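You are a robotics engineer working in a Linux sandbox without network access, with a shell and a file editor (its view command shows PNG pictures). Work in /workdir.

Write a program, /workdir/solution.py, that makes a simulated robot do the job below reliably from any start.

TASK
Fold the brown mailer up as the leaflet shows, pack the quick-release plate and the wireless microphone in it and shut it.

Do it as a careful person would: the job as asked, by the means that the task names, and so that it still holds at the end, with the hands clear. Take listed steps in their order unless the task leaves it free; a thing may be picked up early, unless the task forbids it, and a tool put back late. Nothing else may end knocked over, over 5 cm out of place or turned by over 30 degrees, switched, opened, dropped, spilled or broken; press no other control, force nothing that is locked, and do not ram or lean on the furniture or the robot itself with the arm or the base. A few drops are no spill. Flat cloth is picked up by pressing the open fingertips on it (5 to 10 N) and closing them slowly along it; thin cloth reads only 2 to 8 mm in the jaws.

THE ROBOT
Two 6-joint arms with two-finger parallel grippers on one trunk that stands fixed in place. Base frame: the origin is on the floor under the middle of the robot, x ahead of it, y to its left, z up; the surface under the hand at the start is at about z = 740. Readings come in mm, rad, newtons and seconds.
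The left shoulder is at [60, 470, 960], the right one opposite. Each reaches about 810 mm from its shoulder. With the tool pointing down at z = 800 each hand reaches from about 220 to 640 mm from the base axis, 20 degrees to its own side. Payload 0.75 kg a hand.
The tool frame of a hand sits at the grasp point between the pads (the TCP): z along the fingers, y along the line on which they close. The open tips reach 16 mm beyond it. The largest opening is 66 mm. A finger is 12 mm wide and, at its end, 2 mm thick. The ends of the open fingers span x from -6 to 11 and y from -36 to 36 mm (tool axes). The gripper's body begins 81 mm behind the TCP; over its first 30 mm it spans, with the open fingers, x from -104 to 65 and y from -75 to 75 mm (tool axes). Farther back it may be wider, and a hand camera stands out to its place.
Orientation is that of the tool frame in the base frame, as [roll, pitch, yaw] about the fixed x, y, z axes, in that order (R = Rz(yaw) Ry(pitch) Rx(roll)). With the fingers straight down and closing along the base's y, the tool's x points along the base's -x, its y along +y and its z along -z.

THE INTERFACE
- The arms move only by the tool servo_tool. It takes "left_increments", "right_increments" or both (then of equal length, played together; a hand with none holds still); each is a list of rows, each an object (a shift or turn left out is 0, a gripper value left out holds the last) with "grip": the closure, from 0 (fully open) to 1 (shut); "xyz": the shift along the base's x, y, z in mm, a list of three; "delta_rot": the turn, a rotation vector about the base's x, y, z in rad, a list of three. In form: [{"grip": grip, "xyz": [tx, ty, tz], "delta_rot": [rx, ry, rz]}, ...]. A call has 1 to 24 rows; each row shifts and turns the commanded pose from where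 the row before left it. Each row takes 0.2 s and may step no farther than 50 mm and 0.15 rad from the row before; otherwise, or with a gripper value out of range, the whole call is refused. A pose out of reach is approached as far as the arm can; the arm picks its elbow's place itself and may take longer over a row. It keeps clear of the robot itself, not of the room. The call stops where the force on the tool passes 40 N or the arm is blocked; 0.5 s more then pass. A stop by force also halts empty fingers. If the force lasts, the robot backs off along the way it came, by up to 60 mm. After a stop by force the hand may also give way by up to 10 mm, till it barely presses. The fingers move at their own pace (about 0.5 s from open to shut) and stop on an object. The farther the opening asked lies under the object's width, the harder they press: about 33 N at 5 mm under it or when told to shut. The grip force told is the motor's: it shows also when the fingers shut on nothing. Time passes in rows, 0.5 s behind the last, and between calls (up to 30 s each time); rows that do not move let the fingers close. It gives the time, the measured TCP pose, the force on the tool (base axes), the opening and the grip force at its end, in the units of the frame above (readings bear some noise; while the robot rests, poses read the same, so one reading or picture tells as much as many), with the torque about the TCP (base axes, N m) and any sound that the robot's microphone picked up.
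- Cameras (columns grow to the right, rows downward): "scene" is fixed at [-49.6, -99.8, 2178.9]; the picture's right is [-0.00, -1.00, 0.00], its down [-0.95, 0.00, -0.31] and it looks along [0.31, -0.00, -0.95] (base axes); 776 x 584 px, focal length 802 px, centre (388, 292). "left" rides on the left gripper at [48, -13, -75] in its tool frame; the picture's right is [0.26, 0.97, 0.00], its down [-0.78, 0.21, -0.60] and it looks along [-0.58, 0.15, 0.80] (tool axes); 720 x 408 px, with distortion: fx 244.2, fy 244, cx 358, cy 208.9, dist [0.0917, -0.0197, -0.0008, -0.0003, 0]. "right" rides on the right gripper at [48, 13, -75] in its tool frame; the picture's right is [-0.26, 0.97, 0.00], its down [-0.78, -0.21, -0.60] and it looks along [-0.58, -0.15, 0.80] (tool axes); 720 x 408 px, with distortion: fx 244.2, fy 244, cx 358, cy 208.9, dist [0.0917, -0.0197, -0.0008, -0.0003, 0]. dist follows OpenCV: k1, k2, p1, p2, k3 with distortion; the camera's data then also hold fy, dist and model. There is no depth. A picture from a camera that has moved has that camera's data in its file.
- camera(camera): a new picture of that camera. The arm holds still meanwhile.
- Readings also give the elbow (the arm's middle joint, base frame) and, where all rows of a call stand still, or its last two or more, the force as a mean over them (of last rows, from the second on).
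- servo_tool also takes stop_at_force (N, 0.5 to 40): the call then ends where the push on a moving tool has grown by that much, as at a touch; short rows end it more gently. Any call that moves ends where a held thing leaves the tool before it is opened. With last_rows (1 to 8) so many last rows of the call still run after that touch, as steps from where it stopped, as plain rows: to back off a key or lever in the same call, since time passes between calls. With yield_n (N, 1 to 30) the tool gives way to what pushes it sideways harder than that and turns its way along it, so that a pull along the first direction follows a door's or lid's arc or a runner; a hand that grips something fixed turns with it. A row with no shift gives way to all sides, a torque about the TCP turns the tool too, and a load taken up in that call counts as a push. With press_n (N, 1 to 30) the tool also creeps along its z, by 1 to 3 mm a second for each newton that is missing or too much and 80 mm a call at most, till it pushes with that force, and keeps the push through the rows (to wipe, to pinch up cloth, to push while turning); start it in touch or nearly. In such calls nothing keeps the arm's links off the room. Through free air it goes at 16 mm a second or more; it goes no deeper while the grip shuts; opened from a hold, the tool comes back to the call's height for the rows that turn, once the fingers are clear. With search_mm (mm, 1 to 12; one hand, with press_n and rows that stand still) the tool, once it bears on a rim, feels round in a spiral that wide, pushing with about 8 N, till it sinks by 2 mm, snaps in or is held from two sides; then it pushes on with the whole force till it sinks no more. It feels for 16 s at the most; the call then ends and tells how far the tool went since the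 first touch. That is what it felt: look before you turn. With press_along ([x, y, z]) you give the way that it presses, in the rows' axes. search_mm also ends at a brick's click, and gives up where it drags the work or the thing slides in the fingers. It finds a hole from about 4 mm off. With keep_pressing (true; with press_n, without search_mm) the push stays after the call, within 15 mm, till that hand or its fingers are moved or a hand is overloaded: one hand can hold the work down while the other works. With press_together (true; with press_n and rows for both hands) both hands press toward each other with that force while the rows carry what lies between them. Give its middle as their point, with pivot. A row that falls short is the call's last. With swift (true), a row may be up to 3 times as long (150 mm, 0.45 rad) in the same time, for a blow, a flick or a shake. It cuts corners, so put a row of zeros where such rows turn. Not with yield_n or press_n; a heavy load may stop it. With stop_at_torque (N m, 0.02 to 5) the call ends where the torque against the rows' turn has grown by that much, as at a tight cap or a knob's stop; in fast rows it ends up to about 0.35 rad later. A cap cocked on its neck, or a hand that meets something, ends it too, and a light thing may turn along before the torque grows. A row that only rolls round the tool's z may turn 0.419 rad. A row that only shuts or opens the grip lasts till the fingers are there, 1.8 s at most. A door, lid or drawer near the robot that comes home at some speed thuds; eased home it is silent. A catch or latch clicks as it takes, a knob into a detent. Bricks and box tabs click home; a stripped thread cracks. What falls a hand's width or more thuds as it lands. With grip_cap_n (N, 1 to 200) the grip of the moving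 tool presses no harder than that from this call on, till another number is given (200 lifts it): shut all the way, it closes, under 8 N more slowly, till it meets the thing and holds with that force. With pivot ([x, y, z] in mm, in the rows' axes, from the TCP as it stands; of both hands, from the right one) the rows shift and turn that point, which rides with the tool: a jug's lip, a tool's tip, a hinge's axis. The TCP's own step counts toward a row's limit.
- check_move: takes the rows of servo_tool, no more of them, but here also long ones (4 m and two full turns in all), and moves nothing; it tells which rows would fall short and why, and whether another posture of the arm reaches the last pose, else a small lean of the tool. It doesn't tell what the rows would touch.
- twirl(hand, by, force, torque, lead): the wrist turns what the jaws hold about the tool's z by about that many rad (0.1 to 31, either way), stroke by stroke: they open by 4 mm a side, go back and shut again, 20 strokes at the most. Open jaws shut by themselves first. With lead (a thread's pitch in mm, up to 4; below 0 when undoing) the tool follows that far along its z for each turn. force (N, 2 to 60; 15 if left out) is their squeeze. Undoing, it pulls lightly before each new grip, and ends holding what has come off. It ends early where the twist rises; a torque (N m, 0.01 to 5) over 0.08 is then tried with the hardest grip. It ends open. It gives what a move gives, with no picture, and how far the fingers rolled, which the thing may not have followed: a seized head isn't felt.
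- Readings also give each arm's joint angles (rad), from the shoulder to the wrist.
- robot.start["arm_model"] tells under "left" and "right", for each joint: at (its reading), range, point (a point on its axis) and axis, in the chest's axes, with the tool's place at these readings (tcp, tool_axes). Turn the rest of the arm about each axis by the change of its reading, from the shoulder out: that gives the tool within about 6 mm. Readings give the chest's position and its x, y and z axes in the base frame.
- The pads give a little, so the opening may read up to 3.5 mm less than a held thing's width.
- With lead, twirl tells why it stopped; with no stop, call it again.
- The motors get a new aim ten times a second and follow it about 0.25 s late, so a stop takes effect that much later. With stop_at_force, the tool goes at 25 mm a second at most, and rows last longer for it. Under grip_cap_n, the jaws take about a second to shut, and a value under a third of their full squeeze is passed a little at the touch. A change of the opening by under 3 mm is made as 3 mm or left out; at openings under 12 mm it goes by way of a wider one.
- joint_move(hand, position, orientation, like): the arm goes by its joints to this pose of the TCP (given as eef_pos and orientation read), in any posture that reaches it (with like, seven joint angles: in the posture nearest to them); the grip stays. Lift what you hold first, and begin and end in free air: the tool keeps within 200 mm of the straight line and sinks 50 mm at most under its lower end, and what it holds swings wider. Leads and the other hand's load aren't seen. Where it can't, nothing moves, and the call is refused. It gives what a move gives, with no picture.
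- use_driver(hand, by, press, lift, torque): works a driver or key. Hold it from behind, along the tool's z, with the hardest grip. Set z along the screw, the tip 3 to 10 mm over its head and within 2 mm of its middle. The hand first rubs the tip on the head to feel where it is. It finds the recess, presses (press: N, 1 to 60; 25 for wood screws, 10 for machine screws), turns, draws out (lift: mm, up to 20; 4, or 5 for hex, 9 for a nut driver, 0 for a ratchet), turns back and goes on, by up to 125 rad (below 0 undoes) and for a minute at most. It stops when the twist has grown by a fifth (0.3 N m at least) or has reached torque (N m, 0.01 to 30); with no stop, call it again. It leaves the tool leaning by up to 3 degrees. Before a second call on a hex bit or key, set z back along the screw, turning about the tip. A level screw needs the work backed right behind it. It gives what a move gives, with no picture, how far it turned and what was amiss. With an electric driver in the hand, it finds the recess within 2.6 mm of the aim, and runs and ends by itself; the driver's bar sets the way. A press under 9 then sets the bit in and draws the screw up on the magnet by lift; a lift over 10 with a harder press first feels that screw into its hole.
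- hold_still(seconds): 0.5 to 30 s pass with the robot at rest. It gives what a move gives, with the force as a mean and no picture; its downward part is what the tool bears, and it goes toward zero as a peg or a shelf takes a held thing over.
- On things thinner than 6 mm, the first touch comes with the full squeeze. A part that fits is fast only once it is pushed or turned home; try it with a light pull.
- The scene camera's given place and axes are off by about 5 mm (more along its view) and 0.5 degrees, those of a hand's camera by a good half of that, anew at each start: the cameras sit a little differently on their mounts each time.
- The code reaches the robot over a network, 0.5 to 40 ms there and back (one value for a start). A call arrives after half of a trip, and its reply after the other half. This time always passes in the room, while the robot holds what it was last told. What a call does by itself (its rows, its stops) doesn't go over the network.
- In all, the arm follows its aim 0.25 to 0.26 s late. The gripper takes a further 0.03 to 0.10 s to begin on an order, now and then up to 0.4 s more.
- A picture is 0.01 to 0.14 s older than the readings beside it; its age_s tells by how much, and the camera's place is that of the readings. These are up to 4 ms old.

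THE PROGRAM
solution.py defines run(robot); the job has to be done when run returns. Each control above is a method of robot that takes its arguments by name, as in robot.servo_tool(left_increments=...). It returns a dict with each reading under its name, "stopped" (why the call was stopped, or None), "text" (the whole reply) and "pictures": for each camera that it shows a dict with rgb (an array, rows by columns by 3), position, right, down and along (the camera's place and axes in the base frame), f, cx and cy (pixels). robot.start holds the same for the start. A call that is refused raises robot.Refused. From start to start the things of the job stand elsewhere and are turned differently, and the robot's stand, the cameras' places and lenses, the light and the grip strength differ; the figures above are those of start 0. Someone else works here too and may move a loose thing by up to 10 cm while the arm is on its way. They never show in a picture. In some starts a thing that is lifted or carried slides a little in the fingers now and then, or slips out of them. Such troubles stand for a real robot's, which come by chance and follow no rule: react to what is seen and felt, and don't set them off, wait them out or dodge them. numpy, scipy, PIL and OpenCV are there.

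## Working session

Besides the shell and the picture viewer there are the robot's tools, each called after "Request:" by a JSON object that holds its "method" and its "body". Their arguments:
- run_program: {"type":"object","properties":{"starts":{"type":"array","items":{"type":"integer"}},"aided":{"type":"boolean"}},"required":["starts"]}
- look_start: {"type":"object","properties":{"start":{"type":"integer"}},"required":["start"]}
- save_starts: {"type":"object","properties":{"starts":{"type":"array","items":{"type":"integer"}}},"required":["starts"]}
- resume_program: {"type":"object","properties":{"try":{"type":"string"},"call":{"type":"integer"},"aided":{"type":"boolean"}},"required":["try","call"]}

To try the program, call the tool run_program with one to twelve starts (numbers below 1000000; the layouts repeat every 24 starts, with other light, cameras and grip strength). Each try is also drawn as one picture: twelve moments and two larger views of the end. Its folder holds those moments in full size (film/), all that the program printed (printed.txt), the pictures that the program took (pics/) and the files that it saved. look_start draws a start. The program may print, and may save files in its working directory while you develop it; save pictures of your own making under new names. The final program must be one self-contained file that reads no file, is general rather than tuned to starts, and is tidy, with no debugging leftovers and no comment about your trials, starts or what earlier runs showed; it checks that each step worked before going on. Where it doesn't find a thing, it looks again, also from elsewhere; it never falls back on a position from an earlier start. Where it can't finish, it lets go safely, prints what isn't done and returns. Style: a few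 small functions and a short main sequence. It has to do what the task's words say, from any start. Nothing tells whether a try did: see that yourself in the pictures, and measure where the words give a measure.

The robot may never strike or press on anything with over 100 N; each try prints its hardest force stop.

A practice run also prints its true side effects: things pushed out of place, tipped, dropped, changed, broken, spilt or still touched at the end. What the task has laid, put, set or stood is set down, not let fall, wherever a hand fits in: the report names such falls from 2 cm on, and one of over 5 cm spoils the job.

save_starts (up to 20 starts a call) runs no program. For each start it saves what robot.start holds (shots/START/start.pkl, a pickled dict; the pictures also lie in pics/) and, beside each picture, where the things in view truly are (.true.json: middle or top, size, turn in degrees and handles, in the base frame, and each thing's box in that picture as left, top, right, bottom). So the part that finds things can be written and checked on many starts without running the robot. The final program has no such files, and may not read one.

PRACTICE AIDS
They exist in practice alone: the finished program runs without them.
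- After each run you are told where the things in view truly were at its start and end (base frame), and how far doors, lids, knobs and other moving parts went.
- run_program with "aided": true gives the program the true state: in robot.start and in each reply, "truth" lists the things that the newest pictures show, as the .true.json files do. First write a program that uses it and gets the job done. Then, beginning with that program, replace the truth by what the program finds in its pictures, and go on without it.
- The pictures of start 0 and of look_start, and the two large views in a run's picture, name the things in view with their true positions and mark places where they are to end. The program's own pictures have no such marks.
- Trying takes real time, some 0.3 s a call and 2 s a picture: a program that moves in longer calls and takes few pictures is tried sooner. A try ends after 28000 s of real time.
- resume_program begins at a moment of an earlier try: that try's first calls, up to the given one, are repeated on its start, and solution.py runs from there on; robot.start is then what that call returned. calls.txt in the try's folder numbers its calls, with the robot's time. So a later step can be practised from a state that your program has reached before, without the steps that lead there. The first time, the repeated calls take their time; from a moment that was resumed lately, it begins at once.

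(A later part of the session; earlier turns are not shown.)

```bash
cd /workdir; cat src/a_*.py src/b_*.py
```

```text
"""Folds a one-piece card mailer, packs a quick-release plate and a microphone in it and shuts it.

The flat blank serves as the target on which arms and cameras are calibrated. After that a jointed
model of the mailer is fitted to the edges in the pictures, to aim each fold and to check it.
Lengths are in mm and forces in N; folds and tool leans are in degrees, joints and yaws in rad.
"""
from collections import namedtuple
from itertools import accumulate, product

import cv2
import numpy as np
from scipy.linalg import block_diag
from scipy.ndimage import gaussian_filter1d
from scipy.optimize import least_squares
from scipy.spatial.transform import Rotation

HANDS = ("left", "right")
SIDE = {"left": 1, "right": -1}
TABLE = 740.0
JAWS = 66.0
X, Y, Z = np.eye(3)
NONE = np.zeros(3)


class Snag(Exception):
    """Something did not go as it should."""


def unit(v):
    return np.asarray(v, float) / np.linalg.norm(v, axis=-1, keepdims=True)


def cos(degrees):
    return np.cos(np.radians(degrees))


def sin(degrees):
    return np.sin(np.radians(degrees))


def blend(a, b, t):
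    return a + (b - a) * t


def wrap(angle, period=2 * np.pi):
    return (angle + period / 2) % period - period / 2


def rotation(vector):
    return cv2.Rodrigues(np.asarray(vector, float))[0]


def turn(axis, degrees):
    return rotation(axis * np.radians(degrees))


def turn_between(a, b):
    return Rotation.from_matrix(b @ a.T).as_rotvec()


def tool_axes(pointing, closing):
    z = unit(pointing)
    y = unit(closing - z * (closing @ z))
    return np.c_[np.cross(y, z), y, z]


# ---------------------------------------------------------------- arms

Pose = namedtuple("Pose", "place axes gap push", defaults=(JAWS, NONE))

JOINTS = [0, 1, 3, 4, 5, 6]
WRIST = 200.0
COMPLIANCE = np.array([7, 2.8, 3.3, 10, 11, 10]) * 1e-6
SAG = np.array([0, 2.8, 1.4, 0, 0, 0]) * 1e-3
FRICTION = np.array([3.7, 2.6, 3.2, 3.5, 5, 3.5]) * 1e-3
MASSES = np.array([0, 0.8, 0.35, 0.4, 0.1, 0.85])
ZEROS, FLEX, SHIFT, LEAN, LENS_SHIFT, LENS_TURN = (slice(*s) for s in ((0, 6), (6, 10), (10, 13), (13, 15), (15, 18), (18, 21)))


def read_pose(reply, hand):
    return np.array(reply[hand + "_eef_pos"]), Rotation.from_euler("xyz", reply[hand + "_orientation"]).as_matrix()


def camera_axes(picture):
    return np.c_[picture["right"], picture["down"], picture["along"]]


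def between(a, b, t):
    axes = rotation(t * turn_between(a.axes, b.axes)) @ a.axes
    return Pose(blend(a.place, b.place, t), axes, blend(a.gap, b.gap, t), blend(a.push, b.push, t))


def gravity_torques(points, axes, tool):
    centres = np.r_[(points[:5] + points[1:]) / 2, [points[4] + tool @ [-15, 0, 110]]]
    moments = np.cumsum((MASSES[:, None] * centres)[::-1], axis=0)[::-1]
    levers = moments - np.cumsum(MASSES[::-1])[::-1, None] * points
    return 9.81e-3 * (axes[:, 1] * levers[:, 0] - axes[:, 0] * levers[:, 1])


class Arm:
    """One arm: its kinematics as read, its calibrated errors and what it was last told."""

    sizes = np.repeat([0.04, 0.004, 0.015, 6, 0.01, 3, 0.005], [6, 2, 2, 3, 2, 3, 3])

    def __init__(self, hand, start):
        model, chest = start["arm_model"][hand], np.array(start["chest position"])
        self.zero, axes, points, self.limits = (np.array(model[key])[JOINTS] for key in ("at", "axis", "point", "range"))
        self.axes, self.points = unit(axes), points + chest
        self.tool = np.array(model["tcp"]) + chest, Rotation.from_matrix(np.array(model["tool_axes"]).T).as_matrix()
        self.twists = np.zeros((6, 4, 4))
        self.twists[:, :3, :3] = np.cross(np.eye(3), self.axes[:, None])
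        self.twists[:, :3, 3] = np.cross(self.points, self.axes)
        self.told = place, tool = read_pose(start, hand)
        picture = start["pictures"][hand]
        self.lens = (picture["position"] - place) @ tool, tool.T @ camera_axes(picture)
        self.errors = np.zeros(len(self.sizes))
        self.rise = 0.0
        self.rest_at(np.array(start[hand + "_joint angles"])[JOINTS], JAWS)

    def rest_at(self, q, gap, way=0):
        self.q = self.bent = q
        self.way = np.zeros(6) + way
        self.goal = Pose(*self.tool_pose(q), gap)

    def forward(self, q):
        """The tool's place and axes and the joints' points and axes, as the motors tell them."""
        a = (q - self.zero)[:, None, None]
        steps = np.eye(4) + np.sin(a) * self.twists + (1 - np.cos(a)) * (self.twists @ self.twists)
        links = np.array(list(accumulate(steps, np.matmul)))
        turns, shifts = links[:, :3, :3], links[:, :3, 3]
        points = np.einsum("nij,nj->ni", turns, self.points) + shifts
        return turns[5] @ self.tool[0] + shifts[5], turns[5] @ self.tool[1], points, np.einsum("nij,nj->ni", turns, self.axes)

    def inverse(self, place, tool, q):
        """The readings nearest to q for a pose as read, and by how much they miss it."""
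        for _ in range(60):
            p, r, points, axes = self.forward(q)
            miss = np.r_[place - p, WRIST * turn_between(r, tool)]
            if np.abs(miss).max() < 0.02:
                break
            jacobian = np.c_[np.cross(axes, p - points), WRIST * axes]
            step = np.linalg.solve(jacobian @ jacobian.T + 25 * np.eye(6), jacobian @ miss)
            q = np.clip(q + step * min(1, 0.4 / np.abs(step).max()), *self.limits.T)
        return q, np.abs(miss).max()

    def corrected(self, q, errors):
        _, tool, points, axes = self.forward(q)
        flex = errors[FLEX] * gravity_torques(points, axes, tool)[1:5]
        place, tool, points, _ = self.forward(q + errors[ZEROS] + np.r_[0, flex, 0])
        lean = rotation(np.r_[errors[LEAN], 0])
        return lean @ (place - points[1]) + points[1] + errors[SHIFT], lean @ tool

    def tool_pose(self, q):
        place, tool = self.corrected(q, self.errors)
        return place - self.rise * Z, tool

    def camera_pose(self, q, errors):
        place, tool = self.corrected(q, errors)
        return place + tool @ (self.lens[0] + errors[LENS_SHIFT]), tool @ rotation(errors[LENS_TURN]) @ self.lens[1]

    def solve(self, pose, q):
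        """The readings nearest to q at which the tool truly has this pose, and by how much they miss it."""
        for _ in range(3):
            (place, tool), (p, r, _, _) = self.tool_pose(q), self.forward(q)
            q, miss = self.inverse(p + pose.place - place, pose.axes @ tool.T @ r, q)
        return q, miss

    def loads(self, q):
        _, tool, points, axes = self.forward(q)
        return np.r_[1, gravity_torques(points, axes, tool)[1:3], 1, 1, 1]

    def command(self, pose):
        """The joint command that reaches the pose and pushes as asked, in spite of sag and friction."""
        self.goal, self.q = pose, self.solve(pose, self.q)[0]
        place, tool, points, axes = self.forward(self.q)
        bent = self.q + COMPLIANCE * (np.cross(axes, place + 12 * tool[:, 2] - points) @ pose.push)
        self.way, self.bent = np.clip(self.way + (bent - self.bent) / 0.002, -1, 1), bent
        return bent + (self.way * FRICTION - SAG) * self.loads(self.q)

    def row(self, command, gap):
        place, tool = self.forward(command)[:2]
        shift, spin = place - self.told[0], turn_between(self.told[1], tool)
        shift, spin = shift / max(1, np.linalg.norm(shift) / 49), spin / max(1, np.linalg.norm(spin) / 0.149)
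        self.told = self.told[0] + shift, rotation(spin) @ self.told[1]
        return {"xyz": shift.tolist(), "delta_rot": spin.tolist(), "grip": float(np.clip(1 - gap / JAWS, 0, 1))}

    def rows_to(self, pose, step, squeeze):
        goal, norm = self.goal, np.linalg.norm
        return int(np.ceil(max(1, norm(pose.place - goal.place) / step, norm(turn_between(goal.axes, pose.axes)) / 0.1,
                               abs(pose.gap - goal.gap) / squeeze, norm(pose.push - goal.push) / 8)))

    def room(self, path, q):
        """How far the joints stay from their limits and from the stretched wrist along a path."""
        least = 0.5
        for (a, b), t in product(zip(path, path[1:]), (1 / 3, 2 / 3, 1)):
            q, miss = self.inverse(*between(a, b, t)[:2], q)
            least = min(least, abs(q[4]) - 0.1, (q - self.limits[:, 0]).min(), (self.limits[:, 1] - q).min())
            if miss > 1:
                return least - 1
        return least

    def posture(self, path):
        """The readings at the first pose of a path that leave most room for the rest of it."""
        seeds = (np.r_[self.q[:3], wrist] for wrist in product((-1.5, 1.5), (1, -1), (-2, 0, 2)))
        found = {tuple(q.round(1)): q for q, miss in (self.solve(path[0], seed) for seed in seeds) if miss < 1}
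        if not found:
            raise Snag("a pose is out of reach")
        return max(found.values(), key=lambda q: self.room(path, q) - 0.02 * np.abs(q - self.q).sum())


def standby(hand, pose):
    """The pose with the wrist drawn back to where the tool may swing freely."""
    return Pose(np.array([340, 340 * SIDE[hand], 1090]) + WRIST * pose.axes[:, 2], pose.axes, pose.gap)


class Rig:
    """Moves both arms. Paths are given as {hand: [Pose, ...]}."""

    def __init__(self, robot):
        self.robot, self.reply = robot, robot.start
        self.arms = {hand: Arm(hand, robot.start) for hand in HANDS}
        self.post = Post(robot.start["pictures"]["scene"])
        self.heard, self.certainty = "", None

    def reading(self, hand):
        return self.arms[hand].inverse(*read_pose(self.reply, hand), np.array(self.reply[hand + "_joint angles"])[JOINTS])[0]

    def offset(self, hand):
        """How far the tool stands from where it should be."""
        arm = self.arms[hand]
        return arm.tool_pose(self.reading(hand))[0] - arm.goal.place

    def width(self, hand):
        return self.reply[hand + "_width"]

    def order(self, hand, command):
        arm = self.arms[hand]
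        place, tool = arm.forward(command)[:2]
        self.reply = self.robot.joint_move(hand=hand, position=place.tolist(), like=np.insert(command, 2, 0).tolist(),
                                           orientation=Rotation.from_matrix(tool).as_euler("xyz").tolist())
        arm.told = place, tool

    def swing(self, hand, q, halvings=2):
        """Goes by the joints, in halves if the whole way is refused."""
        arm = self.arms[hand]
        try:
            self.order(hand, q)
        except self.robot.Refused as refusal:
            if not halvings:
                raise Snag(f"the {hand} arm finds no way") from refusal
            self.swing(hand, (arm.q + q) / 2, halvings - 1)
            self.swing(hand, q, halvings - 1)
        else:
            arm.rest_at(q, arm.goal.gap, np.sign(q - arm.q))

    def move(self, paths, step=12, squeeze=JAWS, cap=None):
        """Leads the hands along their paths together, by at most `step` and `squeeze` mm a row."""
        rows = {hand: [] for hand in paths}
        for poses in zip(*paths.values()):
            count = max(self.arms[hand].rows_to(pose, step, squeeze) for hand, pose in zip(paths, poses))
            for hand, pose in zip(paths, poses):
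                arm = self.arms[hand]
                steps = [between(arm.goal, pose, (k + 1) / count) for k in range(count)]
                rows[hand] += [(arm.command(p), p.gap) for p in steps]
        while any(rows.values()):
            done = self.play({hand: part[:24] for hand, part in rows.items()}, {"grip_cap_n": cap} if cap else {})
            rows = {hand: part[done:] for hand, part in rows.items()}

    def play(self, rows, options):
        """Sends one call and returns how many of its rows were run."""
        increments = {hand + "_increments": [self.arms[hand].row(*row) for row in part] for hand, part in rows.items()}
        self.reply = self.robot.servo_tool(**increments, **options)
        self.heard += self.reply.get("heard") or ""
        stop = self.reply["stopped"] or next((key for key in self.reply if "reach" in key), None)
        if stop and "left the tool" in stop:
            done = int(stop.split("row ")[1].split()[0].strip(":"))
            for hand, part in rows.items():
                self.order(hand, part[done - 1][0])
            return done
        if stop:
            for hand, arm in self.arms.items():
                arm.told = read_pose(self.reply, hand)
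                arm.rest_at(self.reading(hand), self.width(hand))
            raise Snag(stop)
        return 24

    def enter(self, paths):
        """Brings hands from standby to the first poses of their paths."""
        for hand, path in paths.items():
            self.swing(hand, self.arms[hand].posture([standby(hand, path[0])] + path))
        self.move({hand: path[:1] for hand, path in paths.items()}, step=40)

    def rest(self, hands=HANDS):
        ends = {hand: standby(hand, self.arms[hand].goal) for hand in HANDS if hand in hands}
        self.move({hand: [end, end._replace(gap=JAWS)] for hand, end in ends.items()}, step=40)

    def touch(self, paths):
        """Feels for what lies at the ends of the paths, and corrects the arms' heights by it."""
        self.move({hand: path[:-1] for hand, path in paths.items()})
        for _ in range(3):
            self.move({hand: [path[-1]._replace(place=path[-1].place - 3 * Z)] for hand, path in paths.items()}, step=8)
            heights = {hand: np.clip(self.offset(hand)[2] - 3, -4, 4) for hand in paths}
            for hand, height in heights.items():
                arm = self.arms[hand]
                arm.rise += height
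                arm.goal = arm.goal._replace(place=arm.goal.place - height * Z)
            if min(heights.values()) > -2:
                return
```

```bash
cd /workdir; cat src/c_*.py src/d_*.py
```

```text
# ---------------------------------------------------------------- things

Panel = namedtuple("Panel", "parent hinge axis outline")
Aim = namedtuple("Aim", "tip axes gap finger push", defaults=(0, 0, NONE))


def mirrored(half):
    return half + [(-u, v) for u, v in half[::-1] if u]


def slab(width, length):
    return {"base": Panel(None, NONE, X, mirrored([(width / 2, length / 2), (width / 2, -length / 2)]))}


def mailer_panels():
    """The flat blank, with u to the right and v toward the lid. Outlines run clockwise."""
    panels = slab(196.4, 123)
    panels["front"] = Panel("base", -61.5 * Y, -X, mirrored([(95, -61.5), (95, -124.3), (10, -124.3), (7, -117.2), (0, -114.3)]))
    panels["back"] = Panel("base", 61.5 * Y, X, mirrored([(95, 124.5), (95, 61.5)]))
    panels["lid"] = Panel("back", 124.5 * Y, X, mirrored([(87.3, 244.3), (87.3, 124.5)]))
    panels["tuck"] = Panel("lid", 244.3 * Y, X, mirrored([(61, 301.7), (69, 300), (75.5, 295.5), (79.8, 289), (81.3, 281), (81.3, 244.3)]))
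    ear = [(95, 124), (128, 120), (151.5, 106), (151.5, 68), (148.5, 65.3), (95, 65.3)]
    wing = [(87.3, 237.3), (140.2, 219), (140.2, 176), (130, 161.5), (120.5, 150), (108.5, 137), (98, 130), (87.3, 127)]
    inner = [(168, 59), (228, 55), (228, 45), (231, 43), (231, 23), (228, 21)]
    for side, out in (("left ", -1), ("right ", 1)):
        for name, parent, outline in (
                ("front ear", "front", [(u, -v) for u, v in ear[::-1]]), ("back ear", "back", ear), ("wing", "lid", wing),
                ("outer", "base", [(98.2, 63.5), (161.3, 63.5), (161.3, -63.5), (98.2, -63.5)]),
                ("top", side + "outer", [(161.3, 59), (168, 59), (168, -59), (161.3, -59)]),
                ("inner", side + "top", inner + [(u, -v) for u, v in inner[::-1]])):
            panels[side + name] = Panel(parent, out * outline[0][0] * X, -out * Y, [(out * u, v) for u, v in outline[::out]])
    return panels


def edge_samples(outline, spacing=6):
    """Points along an outline, each with the direction of its edge."""
    corners = np.c_[outline, np.zeros(len(outline))]
    for a, b in zip(corners, np.roll(corners, -1, axis=0)):
        length = np.linalg.norm(b - a)
        count = int(max(1, (length - 4) / spacing)) * (length > 7)
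        for k in range(count):
            yield a + unit(b - a) * (2 + (length - 4) * (k + 0.5) / count), unit(b - a)


def card_contrast(step):
    return step @ [0.83, 0.67, -1.25]


def blue_contrast(step):
    return step @ [-0.5, 0, 0.5]


def dark_contrast(step):
    return step @ [-0.2, -0.2, -0.2]


class Thing:
    """Flat panels hinged to each other, and where and how they are believed to lie.

    `contrast` tells how much a step in log colour, from outside to inside, looks like the thing's outline.
    `marks` are the outlines of patches on its top that look like its surroundings.
    """

    def __init__(self, name, panels, thickness, contrast, marks=()):
        self.name, self.panels, self.thickness, self.contrast = name, panels, thickness, contrast
        self.pose = np.zeros(3)
        self.folds = dict.fromkeys(panels, 0.0)
        samples = [(k, *sample) for k, panel in enumerate(panels.values()) for sample in edge_samples(panel.outline)]
        samples += [(0, point + Z * thickness / 2, -along) for mark in marks for point, along in edge_samples(mark)]
        self.owners, self.samples, self.tangents = map(np.array, zip(*samples))
        self.printed = self.samples[:, 2] > 0
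        self.chart = np.full((640, 640), -1, np.int16)
        for k, panel in enumerate(panels.values()):
            cv2.fillPoly(self.chart, [np.int32(16 * (np.array(panel.outline) + 320))], k, shift=4)

    def frames(self):
        """For each panel, the turn and the shift that take it from the flat to where it is."""
        frames = {None: (rotation(self.pose[2] * Z), np.r_[self.pose[:2], TABLE + self.thickness / 2])}
        for name, panel in self.panels.items():
            axes, origin = frames[panel.parent]
            folded = axes @ turn(panel.axis, self.folds[name])
            frames[name] = folded, origin + (axes - folded) @ panel.hinge
        return tuple(map(np.array, zip(*list(frames.values())[1:])))

    def points(self):
        axes, origins = self.frames()
        return np.einsum("nij,nj->ni", axes[self.owners], self.samples) + origins[self.owners]

    def first_hits(self, eye, points):
        """Which panel (or -1) the rays from the eye through the points meet first, and how far beyond the points."""
        axes, origins = self.frames()
        starts, rays = np.einsum("ki,kij->kj", eye - origins, axes)[:, None], unit(points - eye) @ axes
        depths = -starts[..., 2] / (rays[..., 2] + 1e-9)
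        u, v, _ = np.clip(starts + depths[..., None] * rays + 320.5, 0, 639).astype(int).transpose(2, 0, 1)
        depths[(self.chart[v, u] != np.arange(len(axes))[:, None]) | (depths < 0)] = np.inf
        nearest = depths.min(axis=0)
        return np.where(np.isinf(nearest), -1, depths.argmin(axis=0)), nearest - np.linalg.norm(points - eye, axis=1)

    def edges(self, eye):
        """The samples that lie on edges seen from the eye: their numbers, places and directions, and which are outline."""
        (axes, origins), points = self.frames(), self.points()
        normals = axes[self.owners, :, 2]
        tangents = np.einsum("nij,nj->ni", axes[self.owners], self.tangents)
        outward, rays = np.cross(normals, tangents), unit(points - eye)
        facing = np.sum(rays * normals, axis=1, keepdims=True)
        across = unit(np.cross(rays, tangents)) * np.sign(facing)
        rims = points + normals * (np.sign(np.sum(across * normals, axis=1)) * ~self.printed)[:, None] * self.thickness / 2
        behind, depth = self.first_hits(eye, rims + 2 * across)
        parallel, apart = (np.abs(np.sum(axes[behind, :, 2] * v, axis=1)) for v in (normals, points - origins[behind]))
        flush = (behind >= 0) & (parallel > 0.96) & (apart < 8)
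        seen = (self.first_hits(eye, points - 2 * outward)[0] == self.owners) & (depth > -6) & ~flush & (np.abs(facing[:, 0]) > 0.1)
        seen |= self.printed
        return np.flatnonzero(seen), rims[seen], tangents[seen], across[seen], ((behind < 0) | self.printed)[seen]

    def paths(self, hands, *aims, pose=None):
        """Turns aims for the right fingertips, in the thing's frame, into paths. The left hand mirrors them."""
        x, y, yaw = self.pose if pose is None else pose

        def reach(aim, side):
            frame = rotation(yaw * Z) * [-side, 1, 1]
            place = aim.tip - aim.axes @ [4, aim.finger * aim.gap / 2, 16]
            return Pose(frame @ place + [x, y, TABLE], frame @ aim.axes * [1, -side, 1], aim.gap, frame @ aim.push)
        return {hand: [reach(aim, SIDE[hand]) for aim in aims] for hand in HANDS if hand in hands}


def make_things():
    marks = [mirrored([(17, -14.5), (17, -19.5)]), mirrored([(16, 21), (16, 9)])]
    return (Thing("the mailer", mailer_panels(), 3, card_contrast),
            {"left": Thing("the quick-release plate", slab(50, 90), 17, blue_contrast),
             "right": Thing("the microphone", slab(46, 50), 18, dark_contrast, marks)})


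# ---------------------------------------------------------------- seeing

FINGERS = ([(0, 105), (295, 125), (300, 170), (190, 385), (150, 408), (0, 408)],
           [(425, 165), (460, 160), (600, 245), (720, 262), (720, 408), (465, 408)])
GRIPPER = [(0, 0, 0, 15), (0, 35, -10, 25), (0, -35, -10, 25), (0, 40, -50, 35), (0, -40, -50, 35), (0, 50, -90, 35),
           (0, -50, -90, 35), (45, 0, -85, 28), (0, 0, -125, 50), (-80, 0, -125, 42), (0, 0, -175, 42)]

PLATFORM = 180, 830

Edges = namedtuple("Edges", "numbers pixels normals strength")


class Post:
    """The fixed camera and its calibrated errors."""

    sizes = np.array([6, 6, 12, 0.01, 0.01, 0.01])

    def __init__(self, picture):
        self.place, self.axes, self.errors = picture["position"], camera_axes(picture), np.zeros(6)

    def camera_pose(self, _, errors):
        return self.place + self.axes @ errors[:3], self.axes @ rotation(errors[3:])


def arm_balls(arm, q):
    """Balls (x, y, z, radius) that cover an arm."""
    points, (place, axes), gripper = arm.forward(q)[2], arm.tool_pose(q), np.array(GRIPPER, float)
    links = np.r_[np.linspace(points[1], points[2], 8), np.linspace(points[2], points[4], 8)]
    return np.r_[np.c_[links, np.full(len(links), 48)], np.c_[gripper[:, :3] @ axes.T + place, gripper[:, 3]]]


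class View:
    """A picture, where its camera truly is and what the robot hides in it. Hand pictures need open jaws."""

    def __init__(self, rig, camera):
        self.picture = picture = rig.robot.camera(camera=camera)["pictures"][camera]
        smooth = cv2.GaussianBlur(picture["rgb"].astype(np.float32), (0, 0), 0.7)
        self.colour = 0.9 * np.log(smooth + 12) - 0.3 * np.log(272 - smooth)
        self.hidden = np.pad(np.zeros(np.subtract(self.colour.shape[:2], 6), np.uint8), 3, constant_values=1)
        self.balls = np.concatenate([arm_balls(arm, arm.q) for hand, arm in rig.arms.items() if hand != camera])
        self.mount, self.q, self.nudge = rig.arms.get(camera, rig.post), None, np.zeros(6)
        if camera in HANDS:
            tool = camera_axes(picture) @ self.mount.lens[1].T
            self.q = self.mount.inverse(picture["position"] - tool @ self.mount.lens[0], tool, self.mount.q)[0]
            for outline in FINGERS:
                cv2.fillPoly(self.hidden, [np.int32([(360 + SIDE[camera] * (x - 360), y) for x, y in outline])], 1)
        self.reset()

    def reset(self):
        self.calibrated, self.nudge[:] = self.mount.camera_pose(self.q, self.mount.errors), 0

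    def pose(self):
        return self.calibrated[0] + self.nudge[:3], rotation(self.nudge[3:]) @ self.calibrated[1]

    def project(self, points):
        (eye, axes), lens = self.pose(), self.picture
        local = (points - eye) @ axes
        x, y = (local[:, :2] / np.maximum(local[:, 2], 0.4 * np.linalg.norm(local, axis=1))[:, None]).T
        k1, k2, p1, p2, k3 = lens.get("dist", np.zeros(5))
        r = x * x + y * y
        gain = 1 + r * (k1 + r * (k2 + r * k3))
        x, y = x * gain + 2 * p1 * x * y + p2 * (r + 2 * x * x), y * gain + p1 * (r + 2 * y * y) + 2 * p2 * x * y
        return np.c_[lens["cx"] + lens["f"] * x, lens["cy"] + lens.get("fy", lens["f"]) * y]

    def shows(self, points):
        """Which points lie in the picture with no part of the robot before them."""
        eye, axes = self.pose()
        rays, centres = unit(points - eye), self.balls[:, :3] - eye
        along = np.clip(rays @ centres.T, 0, np.linalg.norm(points - eye, axis=1)[:, None])
        clear = np.sum(centres ** 2, axis=1) - 2 * along * (rays @ centres.T) + along ** 2 > self.balls[:, 3] ** 2
        past_platform = blend(points[:, 0], eye[0], (PLATFORM[1] - points[:, 2]) / (eye[2] - points[:, 2])) > PLATFORM[0]
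        return clear.all(axis=1) & past_platform & (rays @ axes[:, 2] > 0.45) & ~self.hides(self.project(points))

    def hides(self, pixels):
        x, y = np.clip(pixels + 0.5, 0, np.subtract(self.hidden.shape[::-1], 1)).astype(int).T
        return self.hidden[y, x].T > 0

    def read(self, pixels):
        return cv2.remap(self.colour, pixels.astype(np.float32), None, cv2.INTER_LINEAR, borderMode=cv2.BORDER_REPLICATE)

    def edges(self, thing, reach):
        """How much the picture looks like the thing's edges, each half pixel up to `reach` from where they should be."""
        numbers, rims, tangents, across, outline = thing.edges(self.pose()[0])
        shown = self.shows(rims) if len(rims) else np.zeros(0, bool)
        if not shown.any():
            return Edges(numbers[shown], np.zeros((0, 2)), np.zeros((0, 2)), np.zeros((0, 4 * reach + 1)))
        pixels = self.project(rims[shown])
        along = unit(self.project((rims + tangents)[shown]) - pixels)
        normals = along[:, ::-1] * [1, -1]
        normals *= np.sign(np.sum((self.project((rims + across)[shown]) - pixels) * normals, axis=1))[:, None]
        line = pixels[:, None] + normals[:, None] * np.arange(-reach - 3, reach + 3.1, 0.5)[:, None]
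        colours = sum(self.read(line + k * along[:, None]) for k in (-1, 0, 1)) / 3
        steps = -8 * gaussian_filter1d(colours, 2, axis=1, order=1)
        strength = np.where(outline[shown, None], thing.contrast(steps), 0.6 * np.abs(steps[..., 1]))
        strength[cv2.dilate(np.uint8(self.hides(line)), np.ones((1, 7))) > 0] = 0
        return Edges(numbers[shown], pixels, normals, np.clip(strength[:, 6:-6], 0, None))


def edge_system(views, thing, knobs, reach):
    """The edge strengths of all views, and how many pixels each edge moves when a knob is turned by its size."""
    edges = [view.edges(thing, reach) for view in views]

    def positions():
        points = thing.points()
        return np.concatenate([np.sum(view.project(points[e.numbers]) * e.normals, axis=1) for view, e in zip(views, edges)])
    before, columns = positions(), []
    for values, key, size in knobs:
        values[key] += size / 100
        columns.append(100 * (positions() - before))
        values[key] -= size / 100
    return np.concatenate([e.strength for e in edges]), np.array(columns).T


def turn_knobs(knobs, amounts):
    for (values, key, size), amount in zip(knobs, amounts):
        values[key] += size * amount
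    return amounts


def search(views, thing, knobs, reach=45):
    """Turns the knobs, by up to a few of their sizes, to where the most edges fall on the model's."""
    strength, motion = edge_system(views, thing, knobs, reach)
    if not len(strength):
        return np.zeros(len(knobs))
    strength = np.pad(np.minimum(cv2.dilate(strength, np.ones((1, 7))), 0.25), ((0, 0), (1, 1)))
    random = np.random.default_rng(0)
    tries = 0.7 * random.normal(size=(3000, len(knobs)))
    for _ in range(8):
        columns = np.clip(np.rint(2 * (tries @ motion.T + reach)) + 1, 0, 4 * reach + 2).astype(int)
        scores = strength[np.arange(len(motion)), columns].sum(axis=1) - 0.15 * np.sum(tries ** 2, axis=1)
        best = tries[np.argsort(-scores)[:60]]
        a, b, c = best[random.integers(60, size=(3, 1200))]
        tries = np.r_[best, a + (b - c) / 2 + 0.02 * random.normal(size=a.shape)]
    return turn_knobs(knobs, best[0])


def refine(views, thing, knobs, turned=0):
    """Settles the knobs on the nearest edges. Returns each sample's support (0 to 1) and the information on the knobs."""
    turned = turned + np.zeros(len(knobs))
    for spread in (4, 3, 2, 1.5, 1.2, 1):
        reach = int(3 * spread)
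        strength, motion = edge_system(views, thing, knobs, reach)
        offsets = np.linspace(-reach, reach, 4 * reach + 1)[1:-1]
        before, middle, after = strength[:, :-2], strength[:, 1:-1], strength[:, 2:]
        merit = ((middle >= before) & (middle > after)) * np.minimum(middle, 0.3) * np.exp(-(offsets / spread) ** 2 / 4.5)
        peak = np.arange(len(merit)), merit.argmax(axis=1)
        misses = offsets[peak[1]] + np.clip((before - after) / (before - 2 * middle + after - 1e-9), -1, 1)[peak] / 4
        weights = (merit[peak] > 0) * np.clip((middle[peak] - 0.04) / 0.12, 0, 1) / (1 + (misses / spread) ** 2) ** 2
        information = motion.T @ (motion * weights[:, None]) + np.eye(len(knobs))
        turned += turn_knobs(knobs, np.linalg.solve(information, motion.T @ (weights * misses) - turned))
    return weights, information


def places(views, thing, tolerance, count, cell=3.0):
    """The poses, anywhere on the table, at which the outline of a flat thing shows best."""
    grid = np.stack(np.meshgrid(np.arange(20, 860, cell), np.arange(-650, 650, cell), TABLE + thing.thickness / 2), axis=-1)[:, :, 0]
    directions = np.arange(16) * 22.5
    maps, cover = np.zeros((16, *grid.shape[:2]), np.float32), np.zeros(grid.shape[:2], np.float32)
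    disc = cv2.getStructuringElement(cv2.MORPH_ELLIPSE, (2 * round(tolerance / cell) + 1,) * 2)
    for view in views:
        points = grid.reshape(-1, 3)
        colour = cv2.GaussianBlur(view.read(view.project(points).reshape(*cover.shape, 2)), (0, 0), 0.7)
        shown = view.shows(points) & (unit(points - view.pose()[0])[:, 2] < -0.35)
        shown = cv2.erode(np.uint8(shown).reshape(cover.shape), np.ones((5, 5)))
        by_y, by_x = np.gradient(colour, axis=(0, 1))
        for k, angle in enumerate(directions):
            strength = thing.contrast(-3 * (cos(angle) * by_x + sin(angle) * by_y))
            maps[k] += cv2.dilate(np.float32(shown * np.clip(strength, 0, 0.25)), disc) * shown
        cover += shown
    maps /= cover + 1
    thing.pose[:] = 0
    _, rims, _, across, outline = thing.edges(np.array([0, 0, 1e5]))
    rims, facings = rims[outline][::2, :2], np.degrees(np.arctan2(across[:, 1], across[:, 0]))[outline][::2]
    margin = int(np.linalg.norm(rims, axis=1).max() / cell) + 1
    maps, yaws = np.pad(maps, ((0, 0), (margin, margin), (margin, margin))), np.linspace(-180, 180, max(36, margin), endpoint=False)
    scores = np.zeros((len(yaws), *cover.shape), np.float32)
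    for score, yaw in zip(scores, yaws):
        for (i, j), facing in zip(margin + np.rint(rims @ turn(Z, yaw)[:2, :2].T / cell).astype(int), facings):
            score += maps[round((facing + yaw) / 22.5) % 16, j:j + cover.shape[0], i:i + cover.shape[1]]
    for _ in range(count):
        k, j, i = np.unravel_index(scores.argmax(), scores.shape)
        scores[:, np.linalg.norm(grid - grid[j, i], axis=2) < 50] = 0
        yield np.r_[grid[j, i, :2], np.radians(yaws[k])]


def sightings(views, blank, doubt):
    """Where each camera is by its own picture of the flat blank, and the weights of that finding."""
    sizes = doubt * np.repeat([15, 0.05], 3)
    for view in views:
        knobs = [(view.nudge, k, size) for k, size in enumerate(sizes)]
        support, information = refine([view], blank, knobs, search([view], blank, knobs))
        if support.sum() > max(25, 0.35 * len(support)):
            spread = np.linalg.inv(information) * np.outer(sizes, sizes) + np.diag(np.repeat([0.4, 0.0015], 3) ** 2)
            yield view, *view.pose(), np.linalg.cholesky(np.linalg.inv(spread)).T


def calibrate(rig, views, blank):
    """Finds the errors of arms and cameras, and the blank's place, that explain all pictures together."""
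    mounts = [*rig.arms.values(), rig.post]
    sizes = np.concatenate([mount.sizes for mount in mounts] + [(50, 50, 0.2)])
    cuts = np.cumsum([len(mount.sizes) for mount in mounts])
    x = before = np.concatenate([mount.errors for mount in mounts] + [NONE]) / sizes
    prior = block_diag(np.eye(cuts[-1]) if rig.certainty is None else rig.certainty, np.eye(3))

    def misfits(x):
        *errors, moved = np.split(x * sizes, cuts)
        back, centre = rotation(-moved[2] * Z), np.r_[blank.pose[:2], TABLE]
        yield prior @ (x - before)
        for view, place, axes, weight in found:
            p, r = view.mount.camera_pose(view.q, errors[mounts.index(view.mount)])
            miss = weight @ np.r_[back @ (p - centre - moved * [1, 1, 0]) + centre - place, turn_between(axes, back @ r)]
            yield miss * np.sqrt(np.log1p(miss @ miss / 24) / (miss @ miss / 24 + 1e-12))
    for doubt in (1, 0.3):
        found = list(sightings(views, blank, doubt))
        result = least_squares(lambda x: np.concatenate(list(misfits(x))), x, method="lm", ftol=1e-4)
        *errors, moved = np.split(result.x * sizes, cuts)
        blank.pose += moved
        x = np.r_[result.x[:-3], NONE]
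        for mount, part in zip(mounts, errors):
            mount.errors = part
        for view in views:
            view.reset()
    for arm in rig.arms.values():
        arm.rest_at(arm.q, arm.goal.gap, arm.way)
    rig.certainty = np.linalg.cholesky(np.linalg.inv(np.linalg.inv(result.jac.T @ result.jac)[:-3, :-3])).T
    return [sighting[0] for sighting, miss in zip(found, result.fun[len(x):].reshape(-1, 6)) if miss @ miss < 16]


def pose_knobs(thing, shift, spin):
    return [(thing.pose, k, size) for k, size in enumerate((shift, shift, spin))]


def share(weights):
    return weights.sum() / (len(weights) + 10)


def fit(views, thing, shift, spin, others=()):
    """Moves a thing onto its edges near where it is believed to lie. Returns the share of them that show."""
    knobs = pose_knobs(thing, shift, spin)
    search(views, thing, knobs, 30)
    return share(refine(views, thing, pose_knobs(thing, shift / 2, spin / 2) + list(others))[0])


def locate(views, item, avoid):
    """Finds an item anywhere on the table but at the places to avoid. Returns the share of its edges that show."""
    fits = [(0, *item.pose)]
    for pose, quarter in product(places(views, item, 6, 4), range(4)):
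        if all(np.linalg.norm((pose - place)[:2]) > 45 for place in avoid):
            item.pose[:] = pose + quarter * np.pi / 2 * Z
            fits.append((fit(views, item, 10, 0.15), *item.pose))
    item.pose[:] = max(fits)[1:]
    return max(fits)[0]


def support(views, thing):
    """The evidence for the thing as it is believed to lie: edges that show count for it, missing ones against."""
    strength = np.concatenate([view.edges(thing, 2).strength for view in views]) * np.exp(-np.linspace(-1, 1, 9) ** 2 / 2)
    return np.sum(np.clip(strength.max(axis=1) / 0.16, 0, 1) - 0.4)


def scan(views, box, name, angles):
    """Sets one fold to the angle that the pictures support best."""
    scores = []
    for angle in angles:
        box.folds[name] = angle
        scores.append(support(views, box))
    box.folds[name] = angles[np.argmax(scores)]


def track(views, box, changed):
    """Follows the mailer's place and folds. The changed folds are looked for over their whole range."""
    folds = [(box.folds, name, 3) for name in box.panels if name != "base" and "top" not in name]
    if fit(views, box, 12, 0.05, folds) < 0.3:
        box.pose[:] = max((fit(views, box, 12, 0.05), *box.pose) for box.pose[:] in [box.pose.copy(), *places(views, box, 12, 2)])[1:]
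    for name in changed:
        scan(views, box, name, np.arange(0, 121, 2.0))
    nudges = [(view.nudge, k, size) for view in views for k, size in enumerate(np.repeat([0.7, 0.002], 3))]
    return share(refine(views, box, pose_knobs(box, 5, 0.02) + folds + nudges)[0])
```

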